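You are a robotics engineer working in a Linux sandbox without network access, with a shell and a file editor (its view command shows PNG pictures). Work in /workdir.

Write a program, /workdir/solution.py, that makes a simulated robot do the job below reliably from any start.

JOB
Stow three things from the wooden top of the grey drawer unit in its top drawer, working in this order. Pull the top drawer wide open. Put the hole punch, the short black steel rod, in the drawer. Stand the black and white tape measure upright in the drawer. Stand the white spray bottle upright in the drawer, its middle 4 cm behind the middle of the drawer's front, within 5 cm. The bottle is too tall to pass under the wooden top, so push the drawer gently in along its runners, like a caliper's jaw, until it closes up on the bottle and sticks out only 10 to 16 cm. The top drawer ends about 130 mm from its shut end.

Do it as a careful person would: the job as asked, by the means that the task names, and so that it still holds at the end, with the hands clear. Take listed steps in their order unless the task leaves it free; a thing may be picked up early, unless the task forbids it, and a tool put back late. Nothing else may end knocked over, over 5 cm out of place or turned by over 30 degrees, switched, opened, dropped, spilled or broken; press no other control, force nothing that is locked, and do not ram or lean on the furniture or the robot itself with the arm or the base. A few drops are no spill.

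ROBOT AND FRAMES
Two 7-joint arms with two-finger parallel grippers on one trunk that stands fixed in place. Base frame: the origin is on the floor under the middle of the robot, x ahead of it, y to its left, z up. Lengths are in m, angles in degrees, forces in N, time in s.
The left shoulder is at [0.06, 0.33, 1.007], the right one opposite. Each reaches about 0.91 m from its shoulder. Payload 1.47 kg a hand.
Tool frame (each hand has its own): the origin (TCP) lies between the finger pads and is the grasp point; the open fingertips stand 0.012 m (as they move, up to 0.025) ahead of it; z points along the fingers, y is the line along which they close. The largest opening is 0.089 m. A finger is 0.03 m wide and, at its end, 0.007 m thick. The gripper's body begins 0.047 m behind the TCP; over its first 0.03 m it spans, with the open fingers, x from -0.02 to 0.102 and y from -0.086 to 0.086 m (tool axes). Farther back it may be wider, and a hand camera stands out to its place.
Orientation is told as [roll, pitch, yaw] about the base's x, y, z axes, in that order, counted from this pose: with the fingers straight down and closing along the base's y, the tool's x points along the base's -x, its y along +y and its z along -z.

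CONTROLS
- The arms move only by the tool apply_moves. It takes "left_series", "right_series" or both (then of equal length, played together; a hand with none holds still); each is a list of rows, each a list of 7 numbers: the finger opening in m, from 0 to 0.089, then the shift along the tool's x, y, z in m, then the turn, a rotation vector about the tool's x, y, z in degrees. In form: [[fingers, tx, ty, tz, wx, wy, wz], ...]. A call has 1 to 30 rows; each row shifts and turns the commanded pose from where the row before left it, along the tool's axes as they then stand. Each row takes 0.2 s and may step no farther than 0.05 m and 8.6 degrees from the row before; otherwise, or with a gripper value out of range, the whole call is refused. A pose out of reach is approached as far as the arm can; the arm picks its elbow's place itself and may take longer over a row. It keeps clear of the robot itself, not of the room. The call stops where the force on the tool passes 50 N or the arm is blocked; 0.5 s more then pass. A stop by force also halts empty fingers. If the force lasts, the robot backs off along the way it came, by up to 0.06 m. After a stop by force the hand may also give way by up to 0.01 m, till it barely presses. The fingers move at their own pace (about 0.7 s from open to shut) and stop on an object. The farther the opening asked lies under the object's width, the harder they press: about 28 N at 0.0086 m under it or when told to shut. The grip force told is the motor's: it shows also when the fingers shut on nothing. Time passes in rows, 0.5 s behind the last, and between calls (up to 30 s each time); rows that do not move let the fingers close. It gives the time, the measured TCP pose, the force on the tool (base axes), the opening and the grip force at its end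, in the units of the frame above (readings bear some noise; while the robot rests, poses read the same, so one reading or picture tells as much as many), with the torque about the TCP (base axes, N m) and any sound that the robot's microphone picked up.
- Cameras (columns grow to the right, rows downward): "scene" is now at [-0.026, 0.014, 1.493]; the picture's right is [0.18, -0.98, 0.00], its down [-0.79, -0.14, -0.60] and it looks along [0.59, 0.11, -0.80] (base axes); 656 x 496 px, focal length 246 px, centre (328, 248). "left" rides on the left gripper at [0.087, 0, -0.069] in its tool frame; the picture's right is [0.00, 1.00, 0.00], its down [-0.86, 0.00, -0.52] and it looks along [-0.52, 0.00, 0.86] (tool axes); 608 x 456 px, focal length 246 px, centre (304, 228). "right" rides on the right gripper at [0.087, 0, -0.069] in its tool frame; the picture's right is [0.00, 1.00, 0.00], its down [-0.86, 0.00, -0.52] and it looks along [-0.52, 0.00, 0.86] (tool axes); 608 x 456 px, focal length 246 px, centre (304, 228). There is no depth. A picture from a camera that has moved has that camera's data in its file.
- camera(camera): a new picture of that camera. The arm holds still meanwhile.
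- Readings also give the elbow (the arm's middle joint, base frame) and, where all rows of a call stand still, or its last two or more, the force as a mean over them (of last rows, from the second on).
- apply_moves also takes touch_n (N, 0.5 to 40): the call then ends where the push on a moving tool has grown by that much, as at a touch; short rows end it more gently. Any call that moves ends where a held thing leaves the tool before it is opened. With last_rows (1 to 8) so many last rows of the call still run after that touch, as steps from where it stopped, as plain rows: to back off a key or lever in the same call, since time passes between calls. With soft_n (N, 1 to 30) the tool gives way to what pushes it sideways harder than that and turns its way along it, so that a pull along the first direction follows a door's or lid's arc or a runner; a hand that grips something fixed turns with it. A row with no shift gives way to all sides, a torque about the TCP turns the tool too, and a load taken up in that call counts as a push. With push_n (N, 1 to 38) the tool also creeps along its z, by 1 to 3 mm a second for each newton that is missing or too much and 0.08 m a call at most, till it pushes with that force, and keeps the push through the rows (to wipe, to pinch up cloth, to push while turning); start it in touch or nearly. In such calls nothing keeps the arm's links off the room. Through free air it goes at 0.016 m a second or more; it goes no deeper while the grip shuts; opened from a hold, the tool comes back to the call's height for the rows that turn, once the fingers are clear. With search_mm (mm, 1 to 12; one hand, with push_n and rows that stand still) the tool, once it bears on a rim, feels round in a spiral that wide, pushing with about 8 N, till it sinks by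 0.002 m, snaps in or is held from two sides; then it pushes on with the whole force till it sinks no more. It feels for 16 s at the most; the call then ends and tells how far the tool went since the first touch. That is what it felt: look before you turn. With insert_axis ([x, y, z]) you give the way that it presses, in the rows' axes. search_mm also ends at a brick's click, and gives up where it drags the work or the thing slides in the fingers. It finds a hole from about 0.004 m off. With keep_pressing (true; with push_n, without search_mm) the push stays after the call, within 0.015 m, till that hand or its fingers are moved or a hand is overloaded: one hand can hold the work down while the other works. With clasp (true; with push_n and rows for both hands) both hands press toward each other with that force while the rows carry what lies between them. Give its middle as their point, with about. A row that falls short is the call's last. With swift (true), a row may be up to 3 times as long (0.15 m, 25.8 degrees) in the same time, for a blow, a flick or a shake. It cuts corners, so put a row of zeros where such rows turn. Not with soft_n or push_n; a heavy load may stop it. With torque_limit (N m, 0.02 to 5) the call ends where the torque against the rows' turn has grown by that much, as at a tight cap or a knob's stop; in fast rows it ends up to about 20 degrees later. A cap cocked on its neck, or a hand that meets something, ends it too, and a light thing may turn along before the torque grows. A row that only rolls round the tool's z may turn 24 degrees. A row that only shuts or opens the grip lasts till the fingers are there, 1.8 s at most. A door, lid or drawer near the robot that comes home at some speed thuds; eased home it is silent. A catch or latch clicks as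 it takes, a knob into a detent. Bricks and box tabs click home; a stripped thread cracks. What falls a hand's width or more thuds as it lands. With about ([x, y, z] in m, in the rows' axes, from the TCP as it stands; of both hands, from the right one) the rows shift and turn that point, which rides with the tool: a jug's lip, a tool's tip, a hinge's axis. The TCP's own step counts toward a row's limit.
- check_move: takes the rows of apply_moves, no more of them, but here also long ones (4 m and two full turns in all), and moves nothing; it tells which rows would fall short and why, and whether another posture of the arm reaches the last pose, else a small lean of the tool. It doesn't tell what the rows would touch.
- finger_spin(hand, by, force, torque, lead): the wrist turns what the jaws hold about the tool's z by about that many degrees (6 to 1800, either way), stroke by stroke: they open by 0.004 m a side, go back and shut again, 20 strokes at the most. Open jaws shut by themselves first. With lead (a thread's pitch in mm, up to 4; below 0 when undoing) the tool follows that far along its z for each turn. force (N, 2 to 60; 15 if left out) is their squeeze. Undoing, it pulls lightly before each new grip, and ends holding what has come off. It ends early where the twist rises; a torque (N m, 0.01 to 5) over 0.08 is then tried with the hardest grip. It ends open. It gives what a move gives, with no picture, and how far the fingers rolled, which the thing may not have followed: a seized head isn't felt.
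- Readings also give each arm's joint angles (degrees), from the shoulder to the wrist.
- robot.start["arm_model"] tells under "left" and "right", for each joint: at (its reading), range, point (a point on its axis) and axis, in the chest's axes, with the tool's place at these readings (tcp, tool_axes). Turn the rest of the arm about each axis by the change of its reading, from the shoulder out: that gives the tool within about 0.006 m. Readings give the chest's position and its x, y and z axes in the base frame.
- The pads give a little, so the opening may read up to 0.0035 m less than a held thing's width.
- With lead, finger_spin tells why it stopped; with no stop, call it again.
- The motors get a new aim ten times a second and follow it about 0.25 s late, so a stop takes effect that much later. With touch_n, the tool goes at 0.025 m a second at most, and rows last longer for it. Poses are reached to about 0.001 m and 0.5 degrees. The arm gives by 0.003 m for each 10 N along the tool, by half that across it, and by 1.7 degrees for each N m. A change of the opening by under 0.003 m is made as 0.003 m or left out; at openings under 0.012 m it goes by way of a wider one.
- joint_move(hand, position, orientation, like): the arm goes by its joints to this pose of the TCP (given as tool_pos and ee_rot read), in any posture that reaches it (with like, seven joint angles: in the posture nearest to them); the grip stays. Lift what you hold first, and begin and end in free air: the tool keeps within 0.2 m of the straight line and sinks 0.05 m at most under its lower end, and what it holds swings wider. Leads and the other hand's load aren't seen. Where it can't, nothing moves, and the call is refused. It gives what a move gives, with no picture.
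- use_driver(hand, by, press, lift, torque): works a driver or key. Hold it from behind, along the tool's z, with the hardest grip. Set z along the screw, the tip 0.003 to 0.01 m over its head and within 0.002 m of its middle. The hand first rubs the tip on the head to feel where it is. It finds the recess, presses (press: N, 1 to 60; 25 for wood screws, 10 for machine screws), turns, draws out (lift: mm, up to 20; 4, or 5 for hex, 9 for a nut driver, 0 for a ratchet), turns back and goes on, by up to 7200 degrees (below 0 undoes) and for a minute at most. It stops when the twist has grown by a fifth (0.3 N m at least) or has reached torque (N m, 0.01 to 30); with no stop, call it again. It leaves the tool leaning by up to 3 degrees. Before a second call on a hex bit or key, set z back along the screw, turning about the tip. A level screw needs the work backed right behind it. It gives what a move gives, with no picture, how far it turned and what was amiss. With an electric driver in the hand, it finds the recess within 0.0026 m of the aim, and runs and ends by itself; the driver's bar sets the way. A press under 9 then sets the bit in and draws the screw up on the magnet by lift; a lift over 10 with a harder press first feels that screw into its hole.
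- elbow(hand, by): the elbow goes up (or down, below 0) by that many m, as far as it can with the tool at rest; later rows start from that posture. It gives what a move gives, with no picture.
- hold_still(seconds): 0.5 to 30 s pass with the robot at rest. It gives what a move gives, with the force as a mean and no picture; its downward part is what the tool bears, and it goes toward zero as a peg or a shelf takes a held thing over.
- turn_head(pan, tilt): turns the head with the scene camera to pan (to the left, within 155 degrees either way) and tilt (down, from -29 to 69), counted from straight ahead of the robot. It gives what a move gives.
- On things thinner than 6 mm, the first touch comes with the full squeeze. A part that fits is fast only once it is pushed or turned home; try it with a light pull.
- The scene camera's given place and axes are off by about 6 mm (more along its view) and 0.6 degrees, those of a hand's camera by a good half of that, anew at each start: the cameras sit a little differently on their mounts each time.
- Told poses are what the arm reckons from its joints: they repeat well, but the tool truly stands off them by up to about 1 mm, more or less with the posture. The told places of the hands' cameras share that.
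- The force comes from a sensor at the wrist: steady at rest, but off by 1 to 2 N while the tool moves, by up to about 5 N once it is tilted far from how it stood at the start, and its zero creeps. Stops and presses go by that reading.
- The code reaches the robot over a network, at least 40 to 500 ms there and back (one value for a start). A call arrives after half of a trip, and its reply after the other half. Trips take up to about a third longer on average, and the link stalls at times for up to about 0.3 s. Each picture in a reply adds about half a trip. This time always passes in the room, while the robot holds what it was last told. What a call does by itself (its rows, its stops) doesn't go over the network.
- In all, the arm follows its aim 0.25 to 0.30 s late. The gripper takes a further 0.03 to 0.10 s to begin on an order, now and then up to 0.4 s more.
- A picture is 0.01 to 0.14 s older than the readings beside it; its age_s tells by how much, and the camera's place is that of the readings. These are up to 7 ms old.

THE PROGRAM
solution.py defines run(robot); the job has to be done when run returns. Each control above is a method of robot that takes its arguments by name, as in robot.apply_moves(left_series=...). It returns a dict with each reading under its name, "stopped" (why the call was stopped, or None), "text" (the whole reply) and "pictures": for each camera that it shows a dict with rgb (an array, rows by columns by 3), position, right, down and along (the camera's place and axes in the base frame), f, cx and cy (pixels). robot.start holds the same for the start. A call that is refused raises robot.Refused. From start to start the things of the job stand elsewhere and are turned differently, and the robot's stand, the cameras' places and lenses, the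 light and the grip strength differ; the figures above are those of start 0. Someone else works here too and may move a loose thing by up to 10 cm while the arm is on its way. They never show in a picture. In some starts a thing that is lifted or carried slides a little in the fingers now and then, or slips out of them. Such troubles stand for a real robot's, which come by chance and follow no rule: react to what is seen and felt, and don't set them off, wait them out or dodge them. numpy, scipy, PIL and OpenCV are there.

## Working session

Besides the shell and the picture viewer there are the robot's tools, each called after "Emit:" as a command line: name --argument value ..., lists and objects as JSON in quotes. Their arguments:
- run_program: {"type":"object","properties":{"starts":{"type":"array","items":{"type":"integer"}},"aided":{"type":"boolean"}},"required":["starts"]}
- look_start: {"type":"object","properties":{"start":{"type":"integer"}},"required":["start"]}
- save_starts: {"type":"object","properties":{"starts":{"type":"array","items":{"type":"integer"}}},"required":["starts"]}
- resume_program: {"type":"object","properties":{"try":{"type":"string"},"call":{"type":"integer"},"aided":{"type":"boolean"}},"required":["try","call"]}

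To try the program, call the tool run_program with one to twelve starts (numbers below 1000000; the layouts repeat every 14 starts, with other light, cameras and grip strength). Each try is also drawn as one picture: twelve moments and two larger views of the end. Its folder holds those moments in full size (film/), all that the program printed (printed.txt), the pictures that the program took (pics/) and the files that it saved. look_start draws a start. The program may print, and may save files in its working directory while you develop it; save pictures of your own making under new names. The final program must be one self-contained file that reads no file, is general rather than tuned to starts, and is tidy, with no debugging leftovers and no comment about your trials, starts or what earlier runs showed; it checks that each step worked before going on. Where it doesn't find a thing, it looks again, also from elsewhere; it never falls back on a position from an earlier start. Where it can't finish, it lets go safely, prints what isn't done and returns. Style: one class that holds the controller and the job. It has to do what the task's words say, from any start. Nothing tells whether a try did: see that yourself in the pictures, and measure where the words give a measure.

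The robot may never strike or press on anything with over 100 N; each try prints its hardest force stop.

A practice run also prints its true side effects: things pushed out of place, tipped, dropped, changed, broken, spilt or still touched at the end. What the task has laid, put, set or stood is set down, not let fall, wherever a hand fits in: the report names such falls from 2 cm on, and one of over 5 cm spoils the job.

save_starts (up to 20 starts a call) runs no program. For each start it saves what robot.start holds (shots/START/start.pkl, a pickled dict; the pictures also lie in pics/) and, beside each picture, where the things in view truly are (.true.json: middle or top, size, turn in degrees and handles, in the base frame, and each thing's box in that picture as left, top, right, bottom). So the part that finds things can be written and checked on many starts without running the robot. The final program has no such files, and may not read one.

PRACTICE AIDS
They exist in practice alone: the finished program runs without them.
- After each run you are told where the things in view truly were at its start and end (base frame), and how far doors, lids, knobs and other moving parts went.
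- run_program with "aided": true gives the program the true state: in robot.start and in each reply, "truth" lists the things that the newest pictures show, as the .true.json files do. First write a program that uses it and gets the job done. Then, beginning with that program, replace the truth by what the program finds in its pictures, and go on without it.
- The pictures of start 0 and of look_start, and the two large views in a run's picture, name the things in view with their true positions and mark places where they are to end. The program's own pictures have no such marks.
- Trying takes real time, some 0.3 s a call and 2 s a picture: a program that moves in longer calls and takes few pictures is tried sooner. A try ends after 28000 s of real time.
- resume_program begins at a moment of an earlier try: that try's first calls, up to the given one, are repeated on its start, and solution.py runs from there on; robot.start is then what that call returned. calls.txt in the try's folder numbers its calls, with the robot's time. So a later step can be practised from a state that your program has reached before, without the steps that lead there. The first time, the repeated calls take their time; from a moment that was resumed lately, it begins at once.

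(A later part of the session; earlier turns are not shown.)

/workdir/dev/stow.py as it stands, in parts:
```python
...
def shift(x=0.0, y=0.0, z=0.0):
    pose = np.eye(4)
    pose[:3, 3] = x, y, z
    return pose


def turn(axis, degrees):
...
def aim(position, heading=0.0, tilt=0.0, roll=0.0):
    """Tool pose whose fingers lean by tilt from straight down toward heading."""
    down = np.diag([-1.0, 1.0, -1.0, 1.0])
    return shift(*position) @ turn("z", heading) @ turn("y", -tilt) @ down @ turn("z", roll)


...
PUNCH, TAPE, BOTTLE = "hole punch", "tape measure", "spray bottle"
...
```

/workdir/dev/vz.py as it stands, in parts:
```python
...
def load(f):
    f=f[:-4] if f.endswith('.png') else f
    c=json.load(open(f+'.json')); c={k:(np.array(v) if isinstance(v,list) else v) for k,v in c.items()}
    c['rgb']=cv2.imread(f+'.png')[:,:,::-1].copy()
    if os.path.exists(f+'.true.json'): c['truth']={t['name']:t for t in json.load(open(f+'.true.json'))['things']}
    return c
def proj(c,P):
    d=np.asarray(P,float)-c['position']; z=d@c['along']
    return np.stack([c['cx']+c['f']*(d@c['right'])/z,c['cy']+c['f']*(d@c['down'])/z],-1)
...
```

```bash
cd /workdir/runs; grep -B12 -A34 "  TEXT" 009_start4/printed.txt | cut -c1-420 | sed 's/unit \[[^]]*\]//' | grep -vE "^(left|right)_(ee|wrist|joint|elbow)" | head -60; echo ======; grep -B8 -A60 "  TEXT" 009_start7/printed.txt | cut -c1-300 | sed 's/unit \[[^]]*\]//' | grep -vE "^(left|right)_|^chest" | head -70
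```

```text
PLAN tape measure True ('right', 'z', [0.6, 0.62, -0.5], 'x', [0.35, 0.36, 0.87], [0.0, 0.0, 0.04], 0.032) cpu 0.4
  119.1 r n30  [0.1993, -0.0725, 0.1022] F [-1.0, 0.1, -0.5] w 0.0768 q [-14, 31, 39, 105, 0, -2, -24] tw 232 st 0.0 
  120.1 r n2  [0.2386, -0.0572, 0.0917] F [-0.7, 0.0, -0.1] w 0.0768 q [-23, 49, 54, 92, -2, 2, -43] tw 258 st 0.0 
INSPECT  open 0.3952 [('top d', [0.381, 0.0, 0.779], None, None, 0.3942), ('hole ', [0.345, 0.002, 0.766], 177.0, 88, None), ('tape ', [0.838, 0.003, 0.928], -134.0, 1, None), ('spray', [0.66, 0.21, 1.03], 38.0, 0, None), ('spray', [0.631, 0.187, 1.12], None, None, -0.0)]
  121.2 r n2  [0.2703, -0.0295, 0.0637] F [-0.4, -0.3, 0.2] w 0.0768 q [-13, 56, 48, 80, -3, 3, -42] tw 253 st 0.0 
INSPECT  open 0.3952 [('top d', [0.381, 0.0, 0.779], None, None, 0.3942), ('hole ', [0.345, 0.002, 0.766], 177.0, 88, None), ('tape ', [0.838, 0.003, 0.928], -134.0, 1, None), ('spray', [0.66, 0.21, 1.03], 38.0, 0, None), ('spray', [0.631, 0.187, 1.12], None, None, -0.0)]
  123.0 r n1  [0.2687, -0.0285, 0.0638] F [-0.8, -0.1, -0.6] w 0.0768 q [-13, 56, 48, 81, -3, 4, -42] tw 252 st 0.0 
  125.8 r n11 {'touch_n': 4} [0.2995, 0.0038, 0.0398] F [-0.5, -0.1, -0.5] w 0.0768 q [-3, 64, 44, 65, -4, 7, -42] tw 246 st 0.2 
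  127.2 r n2  [0.2995, 0.0037, 0.0394] F [-1.6, -0.3, -0.7] w 0.032 q [-3, 64, 44, 65, -4, 7, -42] tw 245 st 0.2 
  128.8 r n4  [0.2995, 0.0042, 0.0643] F [-1.0, -0.2, -3.2] w 0.032 q [-3, 62, 43, 64, -3, 9, -40] tw 242 st 0.2 
LOAD  open 0.3952 [('top d', [0.381, 0.0, 0.779], None, None, 0.3942), ('hole ', [0.345, 0.002, 0.766], 177.0, 88, None), ('tape ', [0.838, 0.003, 0.954], -135.0, 0, None), ('spray', [0.66, 0.21, 1.03], 38.0, 0, None), ('spray', [0.631, 0.187, 1.12], None, None, -0.0)]
  132.1 r n24  [0.095, 0.0634, 0.1214] F [-0.5, -0.5, 0.3] w 0.0 q [-22, 64, 76, 76, -4, 54, -75] tw 276 st 0.0 stopped in row 12 (right hand): the held thing left the tool; the commanded pose is now the measured one
  TEXT t: 132.1
left_tool_pos: [0.2994, 0.3801, 1.1996]
left_force: [0.2, -0.1, -0.1]
left_gripper_width: 0.0888
left_grip_force: 0.0
right_tool_pos: [0.6338, 0.0634, 1.0171]
right_force: [-0.5, -0.5, 0.3]
right_gripper_width: 0.0
right_grip_force: 22.8
right joints allow a turn about the tool's z of: [270.0, -120.0]
chest position: [-0.0, 0.0002, 1.007]
chest axes: [[1.0, 0.0, 0.0], [0.0, 1.0, -0.0001], [0.0, 0.0001, 1.0]]
head pan, tilt: [-6.4, 51.0]
stopped in row 12 (right hand): the held thing left the tool; the commanded pose is now the measured o
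TROUBLE the right hand did not arrive: stopped in row 12 (right hand): the held thing left the tool; the commanded pose is now the measured one
LOAD  open 0.3952 [('top d', [0.381, 0.0, 0.779], None, None, 0.3942), ('hole ', [0.345, 0.002, 0.766], 177.0, 88, None), ('tape ', [0.668, 0.054, 0.928], -90.0, 1, None), ('spray', [0.66, 0.21, 1.03], 38.0, 0, None), ('spray', [0.631, 0.187, 1.12], None, None, -0.0)]
  133.6 r n2  [0.0951, 0.0632, 0.1211] F [-0.3, -0.9, 0.3] w 0.0179 q [-22, 64, 76, 76, -4, 54, -75] tw 276 st 0.0 
  134.8 r n3  [0.1044, 0.0129, 0.1919] F [-0.4, -0.7, 0.7] w 0.0179 q [-25, 59, 78, 69, -1, 65, -73] tw 271 st 0.0 
  141.7 r n30  [-0.2165, -0.3452, 0.2972] F [-0.3, 0.0, -0.1] w 0.0876 q [-143, 54, 153, 120, -6, 93, 135] tw 77 st 0.0 
  142.9 r n2  [-0.2386, -0.3798, 0.3031] F [-0.2, -0.2, -0.6] w 0.0876 q [-152, 61, 154, 124, -6, 91, 143] tw 75 st 0.0 
  JM right 147.7 [-2.6, -52.0, -16.6, 123.7, 11.1, 92.4, 122.5] None
SURVEY  open 0.3952 [('top d', [0.381, 0.0, 0.779], None, None, 0.3942), ('hole ', [0.345, 0.002, 0.766], 177.0, 88, None), ('tape ', [0.668, 0.054, 0.928], -90.0, 1, None), ('spray', [0.66, 0.21, 1.03], 38.0, 0, None), ('spray', [0.631, 0.187, 1.12], None, None, -0.0)]
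PLAN tape measure True ('right', 'z', [0.0, 0.5, -0.87], 'x', [-0.0, 0.87, 0.5], [0.0, 0.0, 0.04], 0.032) cpu 0.6
  155.5 r n30  [0.1064, -0.0106, 0.1364] F [-0.7, -0.2, -0.3] w 0.0768 q [18, 25, 5, 78, 21, 61, -61] tw 238 st 0.0 
  156.5 r n2  [0.1299, 0.0037, 0.1262] F [-0.8, -0.2, 0.3] w 0.0768 q [14, 36, 9, 63, 23, 69, -74] tw 252 st 0.2 
INSPECT  open 0.3952 [('top d', [0.381, 0.0, 0.779], None, None, 0.3942), ('hole ', [0.345, 0.002, 0.766], 177.0, 88, None), ('tape ', [0.668, 0.054, 0.928], -90.0, 1, None), ('spray', [0.66, 0.21, 1.03], 38.0, 0, None), ('spray', [0.631, 0.187, 1.12], None, None, -0.0)]
  157.6 r n2  [0.1283, 0.0287, 0.0831] F [-0.9, -0.2, 0.5] w 0.0768 q [16, 39, 9, 66, 23, 64, -75] tw 253 st 0.1 
======
   94.8 r n12 {'touch_n': 3.0} [0.1096, 0.002, 0.0265] F [-0.2, 0.2, 0.0] w 0.0419 q [1, 39, 30, 76, -10, 64, -60] tw 249 st 0.0 stopped in row 12 (right hand): the force on the tool changed by as much as was asked; the commanded pose now lies on the row's line, as far along as 
   95.7 r n1  [0.1097, 0.0019, 0.0273] F [-0.2, 0.5, -0.5] w 0.0419 q [1, 38, 31, 76, -10, 64, -60] tw 249 st 0.0 
   97.3 r n2  [0.1098, 0.0018, 0.0276] F [0.0, 0.4, -0.9] w 0.0109 q [1, 39, 31, 76, -10, 65, -60] tw 249 st 0.0 
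   98.9 r n4  [0.1098, 0.0023, 0.0528] F [-0.1, 0.5, -1.5] w 0.0109 q [1, 38, 31, 73, -10, 68, -60] tw 249 st 0.0 
LOAD  open 0.3945 [('top d', [0.381, -0.05, 0.779], None, None, 0.3938), ('hole ', [0.648, -0.052, 0.927], 176.0, 88, None), ('tape ', [0.728, 0.033, 0.928], -18.0, 1, None), ('spray', [0.699, 0.209, 1.03], 126.0, 0, None), ('spray', [0.72, 0.179, 1.12], None, None, -0.0)
  104.0 r n16  [-0.1366, -0.1263, 0.0526] F [0.1, 0.4, -0.9] w 0.0109 q [-16, -16, 33, 133, 19, 66, -127] tw 298 st 0.0 
LOAD  open 0.3945 [('top d', [0.381, -0.05, 0.779], None, None, 0.3938), ('hole ', [0.405, -0.179, 0.926], -140.0, 88, None), ('tape ', [0.728, 0.033, 0.928], -18.0, 1, None), ('spray', [0.699, 0.209, 1.03], 126.0, 0, None)]
  106.7 r n7  [-0.1356, -0.126, -0.0505] F [0.2, 0.2, -0.2] w 0.0 q [-15, -3, 35, 142, 15, 46, -126] tw 301 st 0.0 stopped in row 6 (right hand): the held thing left the tool; the commanded pose is now the measured one
  TEXT t: 106.7
right joints allow a turn about the tool's z of: [300.0, -50.0]
head pan, tilt: [0.4, 50.1]
heard: thud
stopped in row 6 (right hand): the held thing left the tool; the commanded pose is now the m
TROUBLE the right hand did not arrive: stopped in row 6 (right hand): the held thing left the tool; the commanded pose is now the measured one
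LOAD  open 0.3945 [('top d', [0.381, -0.05, 0.779], None, None, 0.3938), ('hole ', [0.421, -0.166, 0.767], -129.0, 89, None), ('tape ', [0.728, 0.033, 0.928], -18.0, 1, None), ('spray', [0.699, 0.209, 1.03], 126.0, 0, None)]
  109.1 r n2  [-0.1357, -0.126, -0.0506] F [0.2, 0.0, -0.2] w 0.0182 q [-15, -4, 36, 142, 15, 46, -126] tw 301 st 0.0 
  110.4 r n3  [-0.1282, -0.1335, 0.048] F [0.1, 0.1, -1.0] w 0.0182 q [-15, -14, 31, 132, 17, 65, -128] tw 300 st 0.0 
  117.6 r n30  [-0.2103, -0.2803, 0.2416] F [0.1, 0.2, -0.8] w 0.0874 q [-68, -40, 32, 114, 30, 116, 31] tw 122 st 0.0 
  120.4 r n10  [-0.2379, -0.3293, 0.306] F [0.3, 1.2, -1.3] w 0.0874 q [-89, -52, 17, 117, 44, 122, 76] tw 74 st 0.0 
  JM right 123.1 [-2.0, -51.7, -16.4, 123.2, 10.7, 92.6, 122.8] None
SURVEY  open 0.3945 [('top d', [0.381, -0.05, 0.779], None, None, 0.3938), ('hole ', [0.421, -0.166, 0.767], -129.0, 89, None), ('tape ', [0.728, 0.033, 0.928], -18.0, 1, None), ('spray', [0.699, 0.209, 1.03], 126.0, 0, None)]
PLAN hole punch True ('right', 'z', [0.0, 0.0, -1.0], 'x', [-0.78, 0.63, 0.0], [0.006, 0.0, 0.006], 0.012) cpu 1.1
  132.5 r n30  [-0.1517, -0.1663, 0.0712] F [0.4, 0.1, 0.0] w 0.0419 q [61, -25, -34, 136, -19, 71, -34] tw 228 st 0.0 
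  135.3 r n10  [-0.1223, -0.1114, -0.0066] F [0.1, 0.5, -0.5] w 0.0419 q [83, -14, -56, 139, -15, 50, -103] tw 296 st 0.0 
INSPECT  open 0.3945 [('top d', [0.381, -0.05, 0.779], None, None, 0.3938), ('hole ', [0.421, -0.166, 0.767], -129.0, 89, None), ('tape ', [0.728, 0.033, 0.928], -18.0, 1, None), ('spray', [0.699, 0.209, 1.03], 126.0, 0, None)]
  136.9 r n2  [-0.1226, -0.112, -0.0584] F [-0.2, 0.5, -0.1] w 0.0419 q [87, -3, -62, 143, -5, 39, -111] tw 296 st 0.0 
INSPECT  open 0.3945 [('top d', [0.381, -0.05, 0.779], None, None, 0.3938), ('hole ', [0.421, -0.166, 0.767], -129.0, 89, None), ('tape ', [0.728, 0.033, 0.928], -18.0, 1, None), ('spray', [0.699, 0.209, 1.03], 126.0, 0, None)]
  138.3 r n1  [-0.1213, -0.112, -0.0585] F [0.1, 0.1, -0.3] w 0.0419 q [87, -3, -62, 142, -5, 38, -112] tw 296 st 0.0 
  141.6 r n12 {'touch_n': 3.0} [-0.1219, -0.1133, -0.1104] F [0.5, -0.2, 0.1] w 0.0419 q [82, 11, -55, 144, 18, 30, -129] tw 296 st 0.0 stopped in row 12 (right hand): the force on the tool changed by as much as was asked; the commanded pose now lies on the row's line, as far along as 
  142.6 r n1  [-0.1223, -0.1131, -0.1097] F [0.1, 0.4, -0.5] w 0.0419 q [82, 10, -55, 144, 17, 30, -129] tw 296 st 0.0 
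  144.1 r n2  [-0.1222, -0.1131, -0.1097] F [0.5, -0.1, -0.4] w 0.0 q [82, 10, -55, 144, 17, 30, -129] tw 296 st 0.0 
TROUBLE the jaws missed the hole punch
LOAD  open 0.3945 [('top d', [0.381, -0.05, 0.779], None, None, 0.3938), ('hole ', [0.431, -0.108, 0.766], -126.0, 88, None), ('tape ', [0.728, 0.033, 0.928], -18.0, 1, None), ('spray', [0.699, 0.209, 1.03], 126.0, 0, None)]
  146.2 r n2  [-0.122, -0.113, -0.1093] F [0.4, 0.2, 1.1] w 0.0182 q [82, 10, -55, 144, 17, 30, -128] tw 296 st 0.0 
  147.6 r n3  [-0.1226, -0.1134, -0.0094] F [0.1, 0.6, -0.8] w 0.0182 q [83, -14, -56, 139, -16, 49, -103] tw 296 st 0.0 
  154.7 r n30  [-0.21, -0.2749, 0.2269] F [0.2, 0.4, -1.2] w 0.0874 q [25, -36, -26, 120, 4, 99, 71] tw 124 st 0.0 
  157.5 r n10  [-0.2387, -0.3295, 0.3058] F [0.5, 1.1, -1.4] w 0.0874 q [-2, -52, -16, 123, 10, 92, 122] tw 75 st 0.0 
SURVEY  open 0.3945 [('top d', [0.381, -0.05, 0.779], None, None, 0.3938), ('hole ', [0.431, -0.108, 0.766], -126.0, 88, None), ('tape ', [0.728, 0.033, 0.928], -18.0, 1, None), ('spray', [0.699, 0.209, 1.03], 126.0, 0, None)]
PLAN hole punch True ('right', 'z', [0.0, 0.0, -1.0], 'x', [-0.81, 0.59, 0.0], [0.006, 0.0, 0.006], 0.012) cpu 1.0
  166.9 r n30  [-0.1437, -0.1224, 0.0713] F [0.2, -0.2, -0.3] w 0.0416 q [62, -18, -31, 131, -14, 69, -35] tw 225 st 0.0 
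  169.7 r n10  [-0.112, -0.0545, -0.0065] F [-0.1, -0.6, -0.2] w 0.0416 q [71, -1, -39, 132, -1, 48, -111] tw 292 st 0.0 
INSPECT  open 0.3945 [('top d', [0.381, -0.05, 0.779], None, None, 0.3938), ('hole ', [0.431, -0.108, 0.766], -126.0, 88, None), ('tape ', [0.728, 0.033, 0.928], -18.0, 1, None), ('spray', [0.699, 0.209, 1.03], 126.0, 0, None)]
  171.2 r n2  [-0.1122, -0.0538, -0.0587] F [0.1, -0.1, -0.5] w 0.0416 q [70, 5, -38, 135, 5, 40, -116] tw 292 st 0.0 
INSPECT  open 0.3945 [('top d', [0.381, -0.05, 0.779], None, None, 0.3938), ('hole ', [0.431, -0.108, 0.766], -126.0, 88, None), ('tape ', [0.728, 0.033, 0.928], -18.0, 1, None), ('spray', [0.699, 0.209, 1.03], 126.0, 0, None)]
  172.6 r n1  [-0.1121, -0.0539, -0.0574] F [0.5, 0.4, -0.5] w 0.0416 q [70, 5, -38, 135, 5, 40, -116] tw 292 st 0.0 
  175.8 r n12 {'touch_n': 3.0} [-0.1124, -0.0548, -0.1105] F [0.5, 0.5, -0.2] w 0.0416 q [69, 14, -37, 136, 16, 32, -124] tw 292 st 0.0 stopped in row 12 (right hand): the force on the tool changed by as much as was asked; the commanded pose now lies on the row's line, as far along as 
  176.8 r n1  [-0.1123, -0.0547, -0.1091] F [0.2, 0.5, -0.7] w 0.0416 q [70, 14, -37, 136, 16, 32, -123] tw 292 st 0.0 
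  178.4 r n2  [-0.1124, -0.0548, -0.1089] F [0.3, 0.5, 0.0] w 0.0109 q [70, 14, -37, 136, 16, 32, -123] tw 292 st 0.0 
  180.0 r n4  [-0.1129, -0.0552, -0.0838] F [0.1, 0.0, -0.9] w 0.0109 q [71, 9, -39, 136, 10, 36, -119] tw 292 st 0.0 
LOAD  open 0.3945 [('top d', [0.381, -0.05, 0.779], None, None, 0.3938), ('hole ', [0.431, -0.109, 0.791], -123.0, 88, None), ('tape ', [0.728, 0.033, 0.928], -18.0, 1, None), ('spray', [0.699, 0.209, 1.03], 126.0, 0, None)]
  183.5 r n8  [-0.1383, -0.1263, 0.05] F [-0.2, 0.1, -1.3] w 0.0109 q [66, -22, -38, 138, -15, 60, -97] tw 290 st 0.0 
```

```bash
cd /workdir/dev; cat > logs.py <<'E'
import pickle,glob,cv2,numpy as np,sys
from numpy.linalg import inv,norm
from stow import *
def read(run):
    L=pickle.load(open(run+'/log.pkl','rb'))
    for e in L:
        p=e['pic']; p['rgb']=cv2.imdecode(p['rgb'],1)
        for k in('position','right','down','along'): p[k]=np.array(p[k])
    return L
def tool(state,hand):
    roll,pitch,yaw=state[f"{hand}_ee_rot"]
    return shift(*state[f"{hand}_tool_pos"])@turn("z",yaw)@turn("y",pitch)@turn("x",roll)@aim((0,0,0))
def true_pose(t):
    n=t['name']; c=t['centre']
    if n==PUNCH: return shift(c[0],c[1],c[2]-0.006)@turn('z',t['yaw']-90)
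    if n==TAPE: return shift(c[0],c[1],c[2]-0.0335)@turn('z',t['yaw'])
    return shift(c[0],c[1],c[2]-0.135)@turn('z',t['yaw'])@shift(0.0035)
E
cat > s1.py <<'E'
from logs import *
for run in sorted(glob.glob(sys.argv[1])):
    L=pickle.load(open(run+'/log.pkl','rb')); out=[]; seen={}
    for e in L:
        if e['tag']=='LOAD' and e['held'] and e['cam']!='scene' and e['held'][0] in e['truth']:
            n,ih=e['held'][:2]; t=e['truth'][n]
            d=inv(tool(e['state'],e['cam'])@ih)@true_pose(t)
            out.append('%s %s y%.0f t%d'%(n[:1],np.round(d[:3,3]*1000).astype(int).tolist(),np.degrees(np.arctan2(d[1,0],d[0,0])),t['tilt']))
    print(run[-9:],' | '.join(out))
E
python3 s1.py '../runs/009_*'
python3 - <<'E'
import sys; sys.path.insert(0,'/workdir/dev')
from logs import *
from vz import proj
for run in ['../runs/009_start1','../runs/009_start4']:
  for cam in('left','right','scene'):
    o=[]
    for e in read(run):
        if e['cam']!=cam: continue
        c=e['pic']; g=np.array([[x,y,0] for x in np.arange(0.02,.38,.01) for y in np.arange(-.28,.28,.01)])+e['unit'][:3,3]
        q=proj(c,g); ok=((g-c['position'])@c['along']>0.05)&(q[:,0]>0)&(q[:,1]>0)&(q[:,0]<600)&(q[:,1]<380)
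        if ok.sum()<50: continue
        Lg=np.log(c['rgb'][q[ok,1].astype(int),q[ok,0].astype(int)].astype(float)+8); F=np.c_[Lg[:,0]-Lg[:,1],Lg[:,2]-Lg[:,1],Lg[:,1]]
        m=F[:,0]-F[:,1]>0.4
        if m.sum()>30:o.append(e['tag'][0]+'%.2f,%.2f,%.2f'%tuple(np.median(F[m],0)))
    print(run[-6:],cam,' '.join(o))
E
```

```text
09_start1 h [0, 1, 0] y-3 t88 | h [0, 0, 0] y-4 t88 | h [1, 1, -1] y-3 t88 | t [0, -1, 0] y1 t0 | t [0, -1, 0] y0 t1 | t [0, -1, 0] y1 t0 | s [1, 1, -1] y0 t0 | s [1, -1, 0] y0 t0 | s [1, -1, 0] y0 t0
09_start2 h [0, 1, 1] y-4 t88 | h [0, 1, 1] y-5 t88 | h [0, 1, 1] y-4 t88 | t [0, -1, 0] y-0 t0 | t [-1, -1, 0] y0 t0 | t [0, 0, 0] y0 t0 | s [0, 0, -3] y-3 t0 | s [-8, 4, -5] y-4 t0 | s [-7, 4, -5] y-4 t0
09_start3 h [0, -1, 0] y-4 t88 | h [0, 0, 0] y-1 t90 | h [0, 0, 0] y0 t90 | t [0, 1, 0] y-1 t1 | t [-21, 1, -37] y-0 t0 | t [-21, 1, -37] y-0 t0 | s [-1, -2, -27] y-0 t0 | s [1, -1, -30] y0 t1 | s [0, -1, -30] y1 t1
09_start4 h [1, 0, -1] y-5 t88 | h [0, 0, 1] y-5 t88 | h [1, 0, 1] y-5 t88 | t [0, 0, 1] y-1 t0 | t [0, 0, 0] y-1 t0 | t [-1, 1, -1] y-0 t2 | t [0, 1, -1] y0 t2 | s [0, 0, 0] y-0 t0 | s [1, -1, -8] y-0 t0 | s [0, -1, -8] y-0 t0
09_start5 h [0, 1, 1] y-6 t88 | h [1, 1, 0] y-6 t88 | h [1, 1, 0] y-6 t88 | t [1, -1, 1] y-0 t0 | t [0, 0, 0] y0 t0 | t [0, -1, 0] y0 t0 | s [0, 0, -1] y0 t0 | s [1, -1, 0] y-1 t0 | s [0, -2, 1] y-1 t0
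09_start6 h [1, 0, 0] y-5 t88 | h [1, -1, -1] y-4 t88 | h [1, -1, -1] y-4 t88 | t [0, 1, 0] y-0 t0 | t [0, 1, -1] y0 t0 | t [0, 1, 0] y0 t0 | s [-1, -1, -1] y0 t0 | s [-1, 0, 0] y0 t1 | s [-2, 0, -1] y0 t1
09_start7 h [1, 0, 1] y-4 t88 | h [0, 0, 0] y-5 t88 | h [-1, 0, 1] y3 t88 | h [0, 0, 0] y3 t88 | h [0, 1, 1] y3 t88 | t [0, 1, -18] y-0 t1 | t [0, 0, -18] y0 t0 | t [0, 1, -18] y-0 t0 | s [0, 1, 1] y-0 t0 | s [0, 0, -1] y-0 t1 | s [-2, 0, 0] y-0 t1
start1 left S0.22,-0.39,4.85 S0.22,-0.39,4.82 S0.22,-0.39,4.89 S0.22,-0.39,4.81 I0.21,-0.37,4.84 I0.21,-0.36,4.93 L0.21,-0.36,4.84 L0.22,-0.40,4.81 L0.22,-0.40,4.80 S0.22,-0.39,4.87 S0.22,-0.39,4.80
start1 right S0.21,-0.37,4.92 S0.21,-0.37,4.91 I0.20,-0.35,4.92 I0.20,-0.35,4.70 L0.21,-0.35,4.68 L0.19,-0.36,5.00 S0.21,-0.37,4.91 I0.21,-0.35,4.67 I0.21,-0.35,4.63 L0.21,-0.36,4.63 L0.21,-0.36,4.83 S0.21,-0.37,4.95 S0.20,-0.37,4.86 S0.20,-0.37,4.87
start1 scene S0.19,-0.37,4.90 S0.19,-0.37,4.90 L0.19,-0.37,4.83 L0.20,-0.37,4.84 L0.19,-0.37,4.88 S0.19,-0.37,4.91 L0.20,-0.37,4.80 L0.20,-0.36,4.84 L0.20,-0.37,4.86 S0.19,-0.37,4.91 L0.19,-0.37,4.91 L0.19,-0.36,4.84 L0.19,-0.36,4.91 S0.19,-0.37,4.91 S0.19,-0.37,4.90
start4 left S0.20,-0.38,4.92 S0.20,-0.38,4.89 S0.20,-0.38,5.01 S0.20,-0.38,4.95 S0.20,-0.38,5.00 I0.21,-0.39,4.85 I0.21,-0.39,4.85 L0.21,-0.39,4.87 L0.21,-0.39,4.82 L0.21,-0.39,4.87 S0.20,-0.38,4.91 S0.20,-0.39,4.90
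start4 right S0.22,-0.39,5.04 S0.22,-0.39,4.88 I0.23,-0.38,4.66 I0.24,-0.38,4.60 L0.24,-0.38,4.58 S0.22,-0.39,4.91 I0.23,-0.39,4.87 I0.23,-0.39,4.91 L0.23,-0.39,4.83 L0.24,-0.39,4.77 S0.22,-0.39,4.95 I0.24,-0.38,4.74 I0.24,-0.39,4.64 L0.24,-0.39,4.71 S0.22,-0.39,4.98 S0.22,-0.39,4.93 S0.22,-0.39,4.88
start4 scene S0.18,-0.36,4.98 S0.18,-0.36,4.98 L0.19,-0.36,4.76 L0.18,-0.36,4.93 L0.18,-0.36,4.93 S0.18,-0.36,4.98 L0.19,-0.36,4.85 L0.19,-0.36,4.84 S0.18,-0.36,4.97 L0.19,-0.36,4.84 L0.19,-0.36,4.91 L0.18,-0.36,4.94 S0.18,-0.36,4.98 L0.20,-0.36,4.82 L0.20,-0.36,4.68 L0.20,-0.35,4.76 S0.18,-0.36,4.98 S0.18,-0.36,4.97
```

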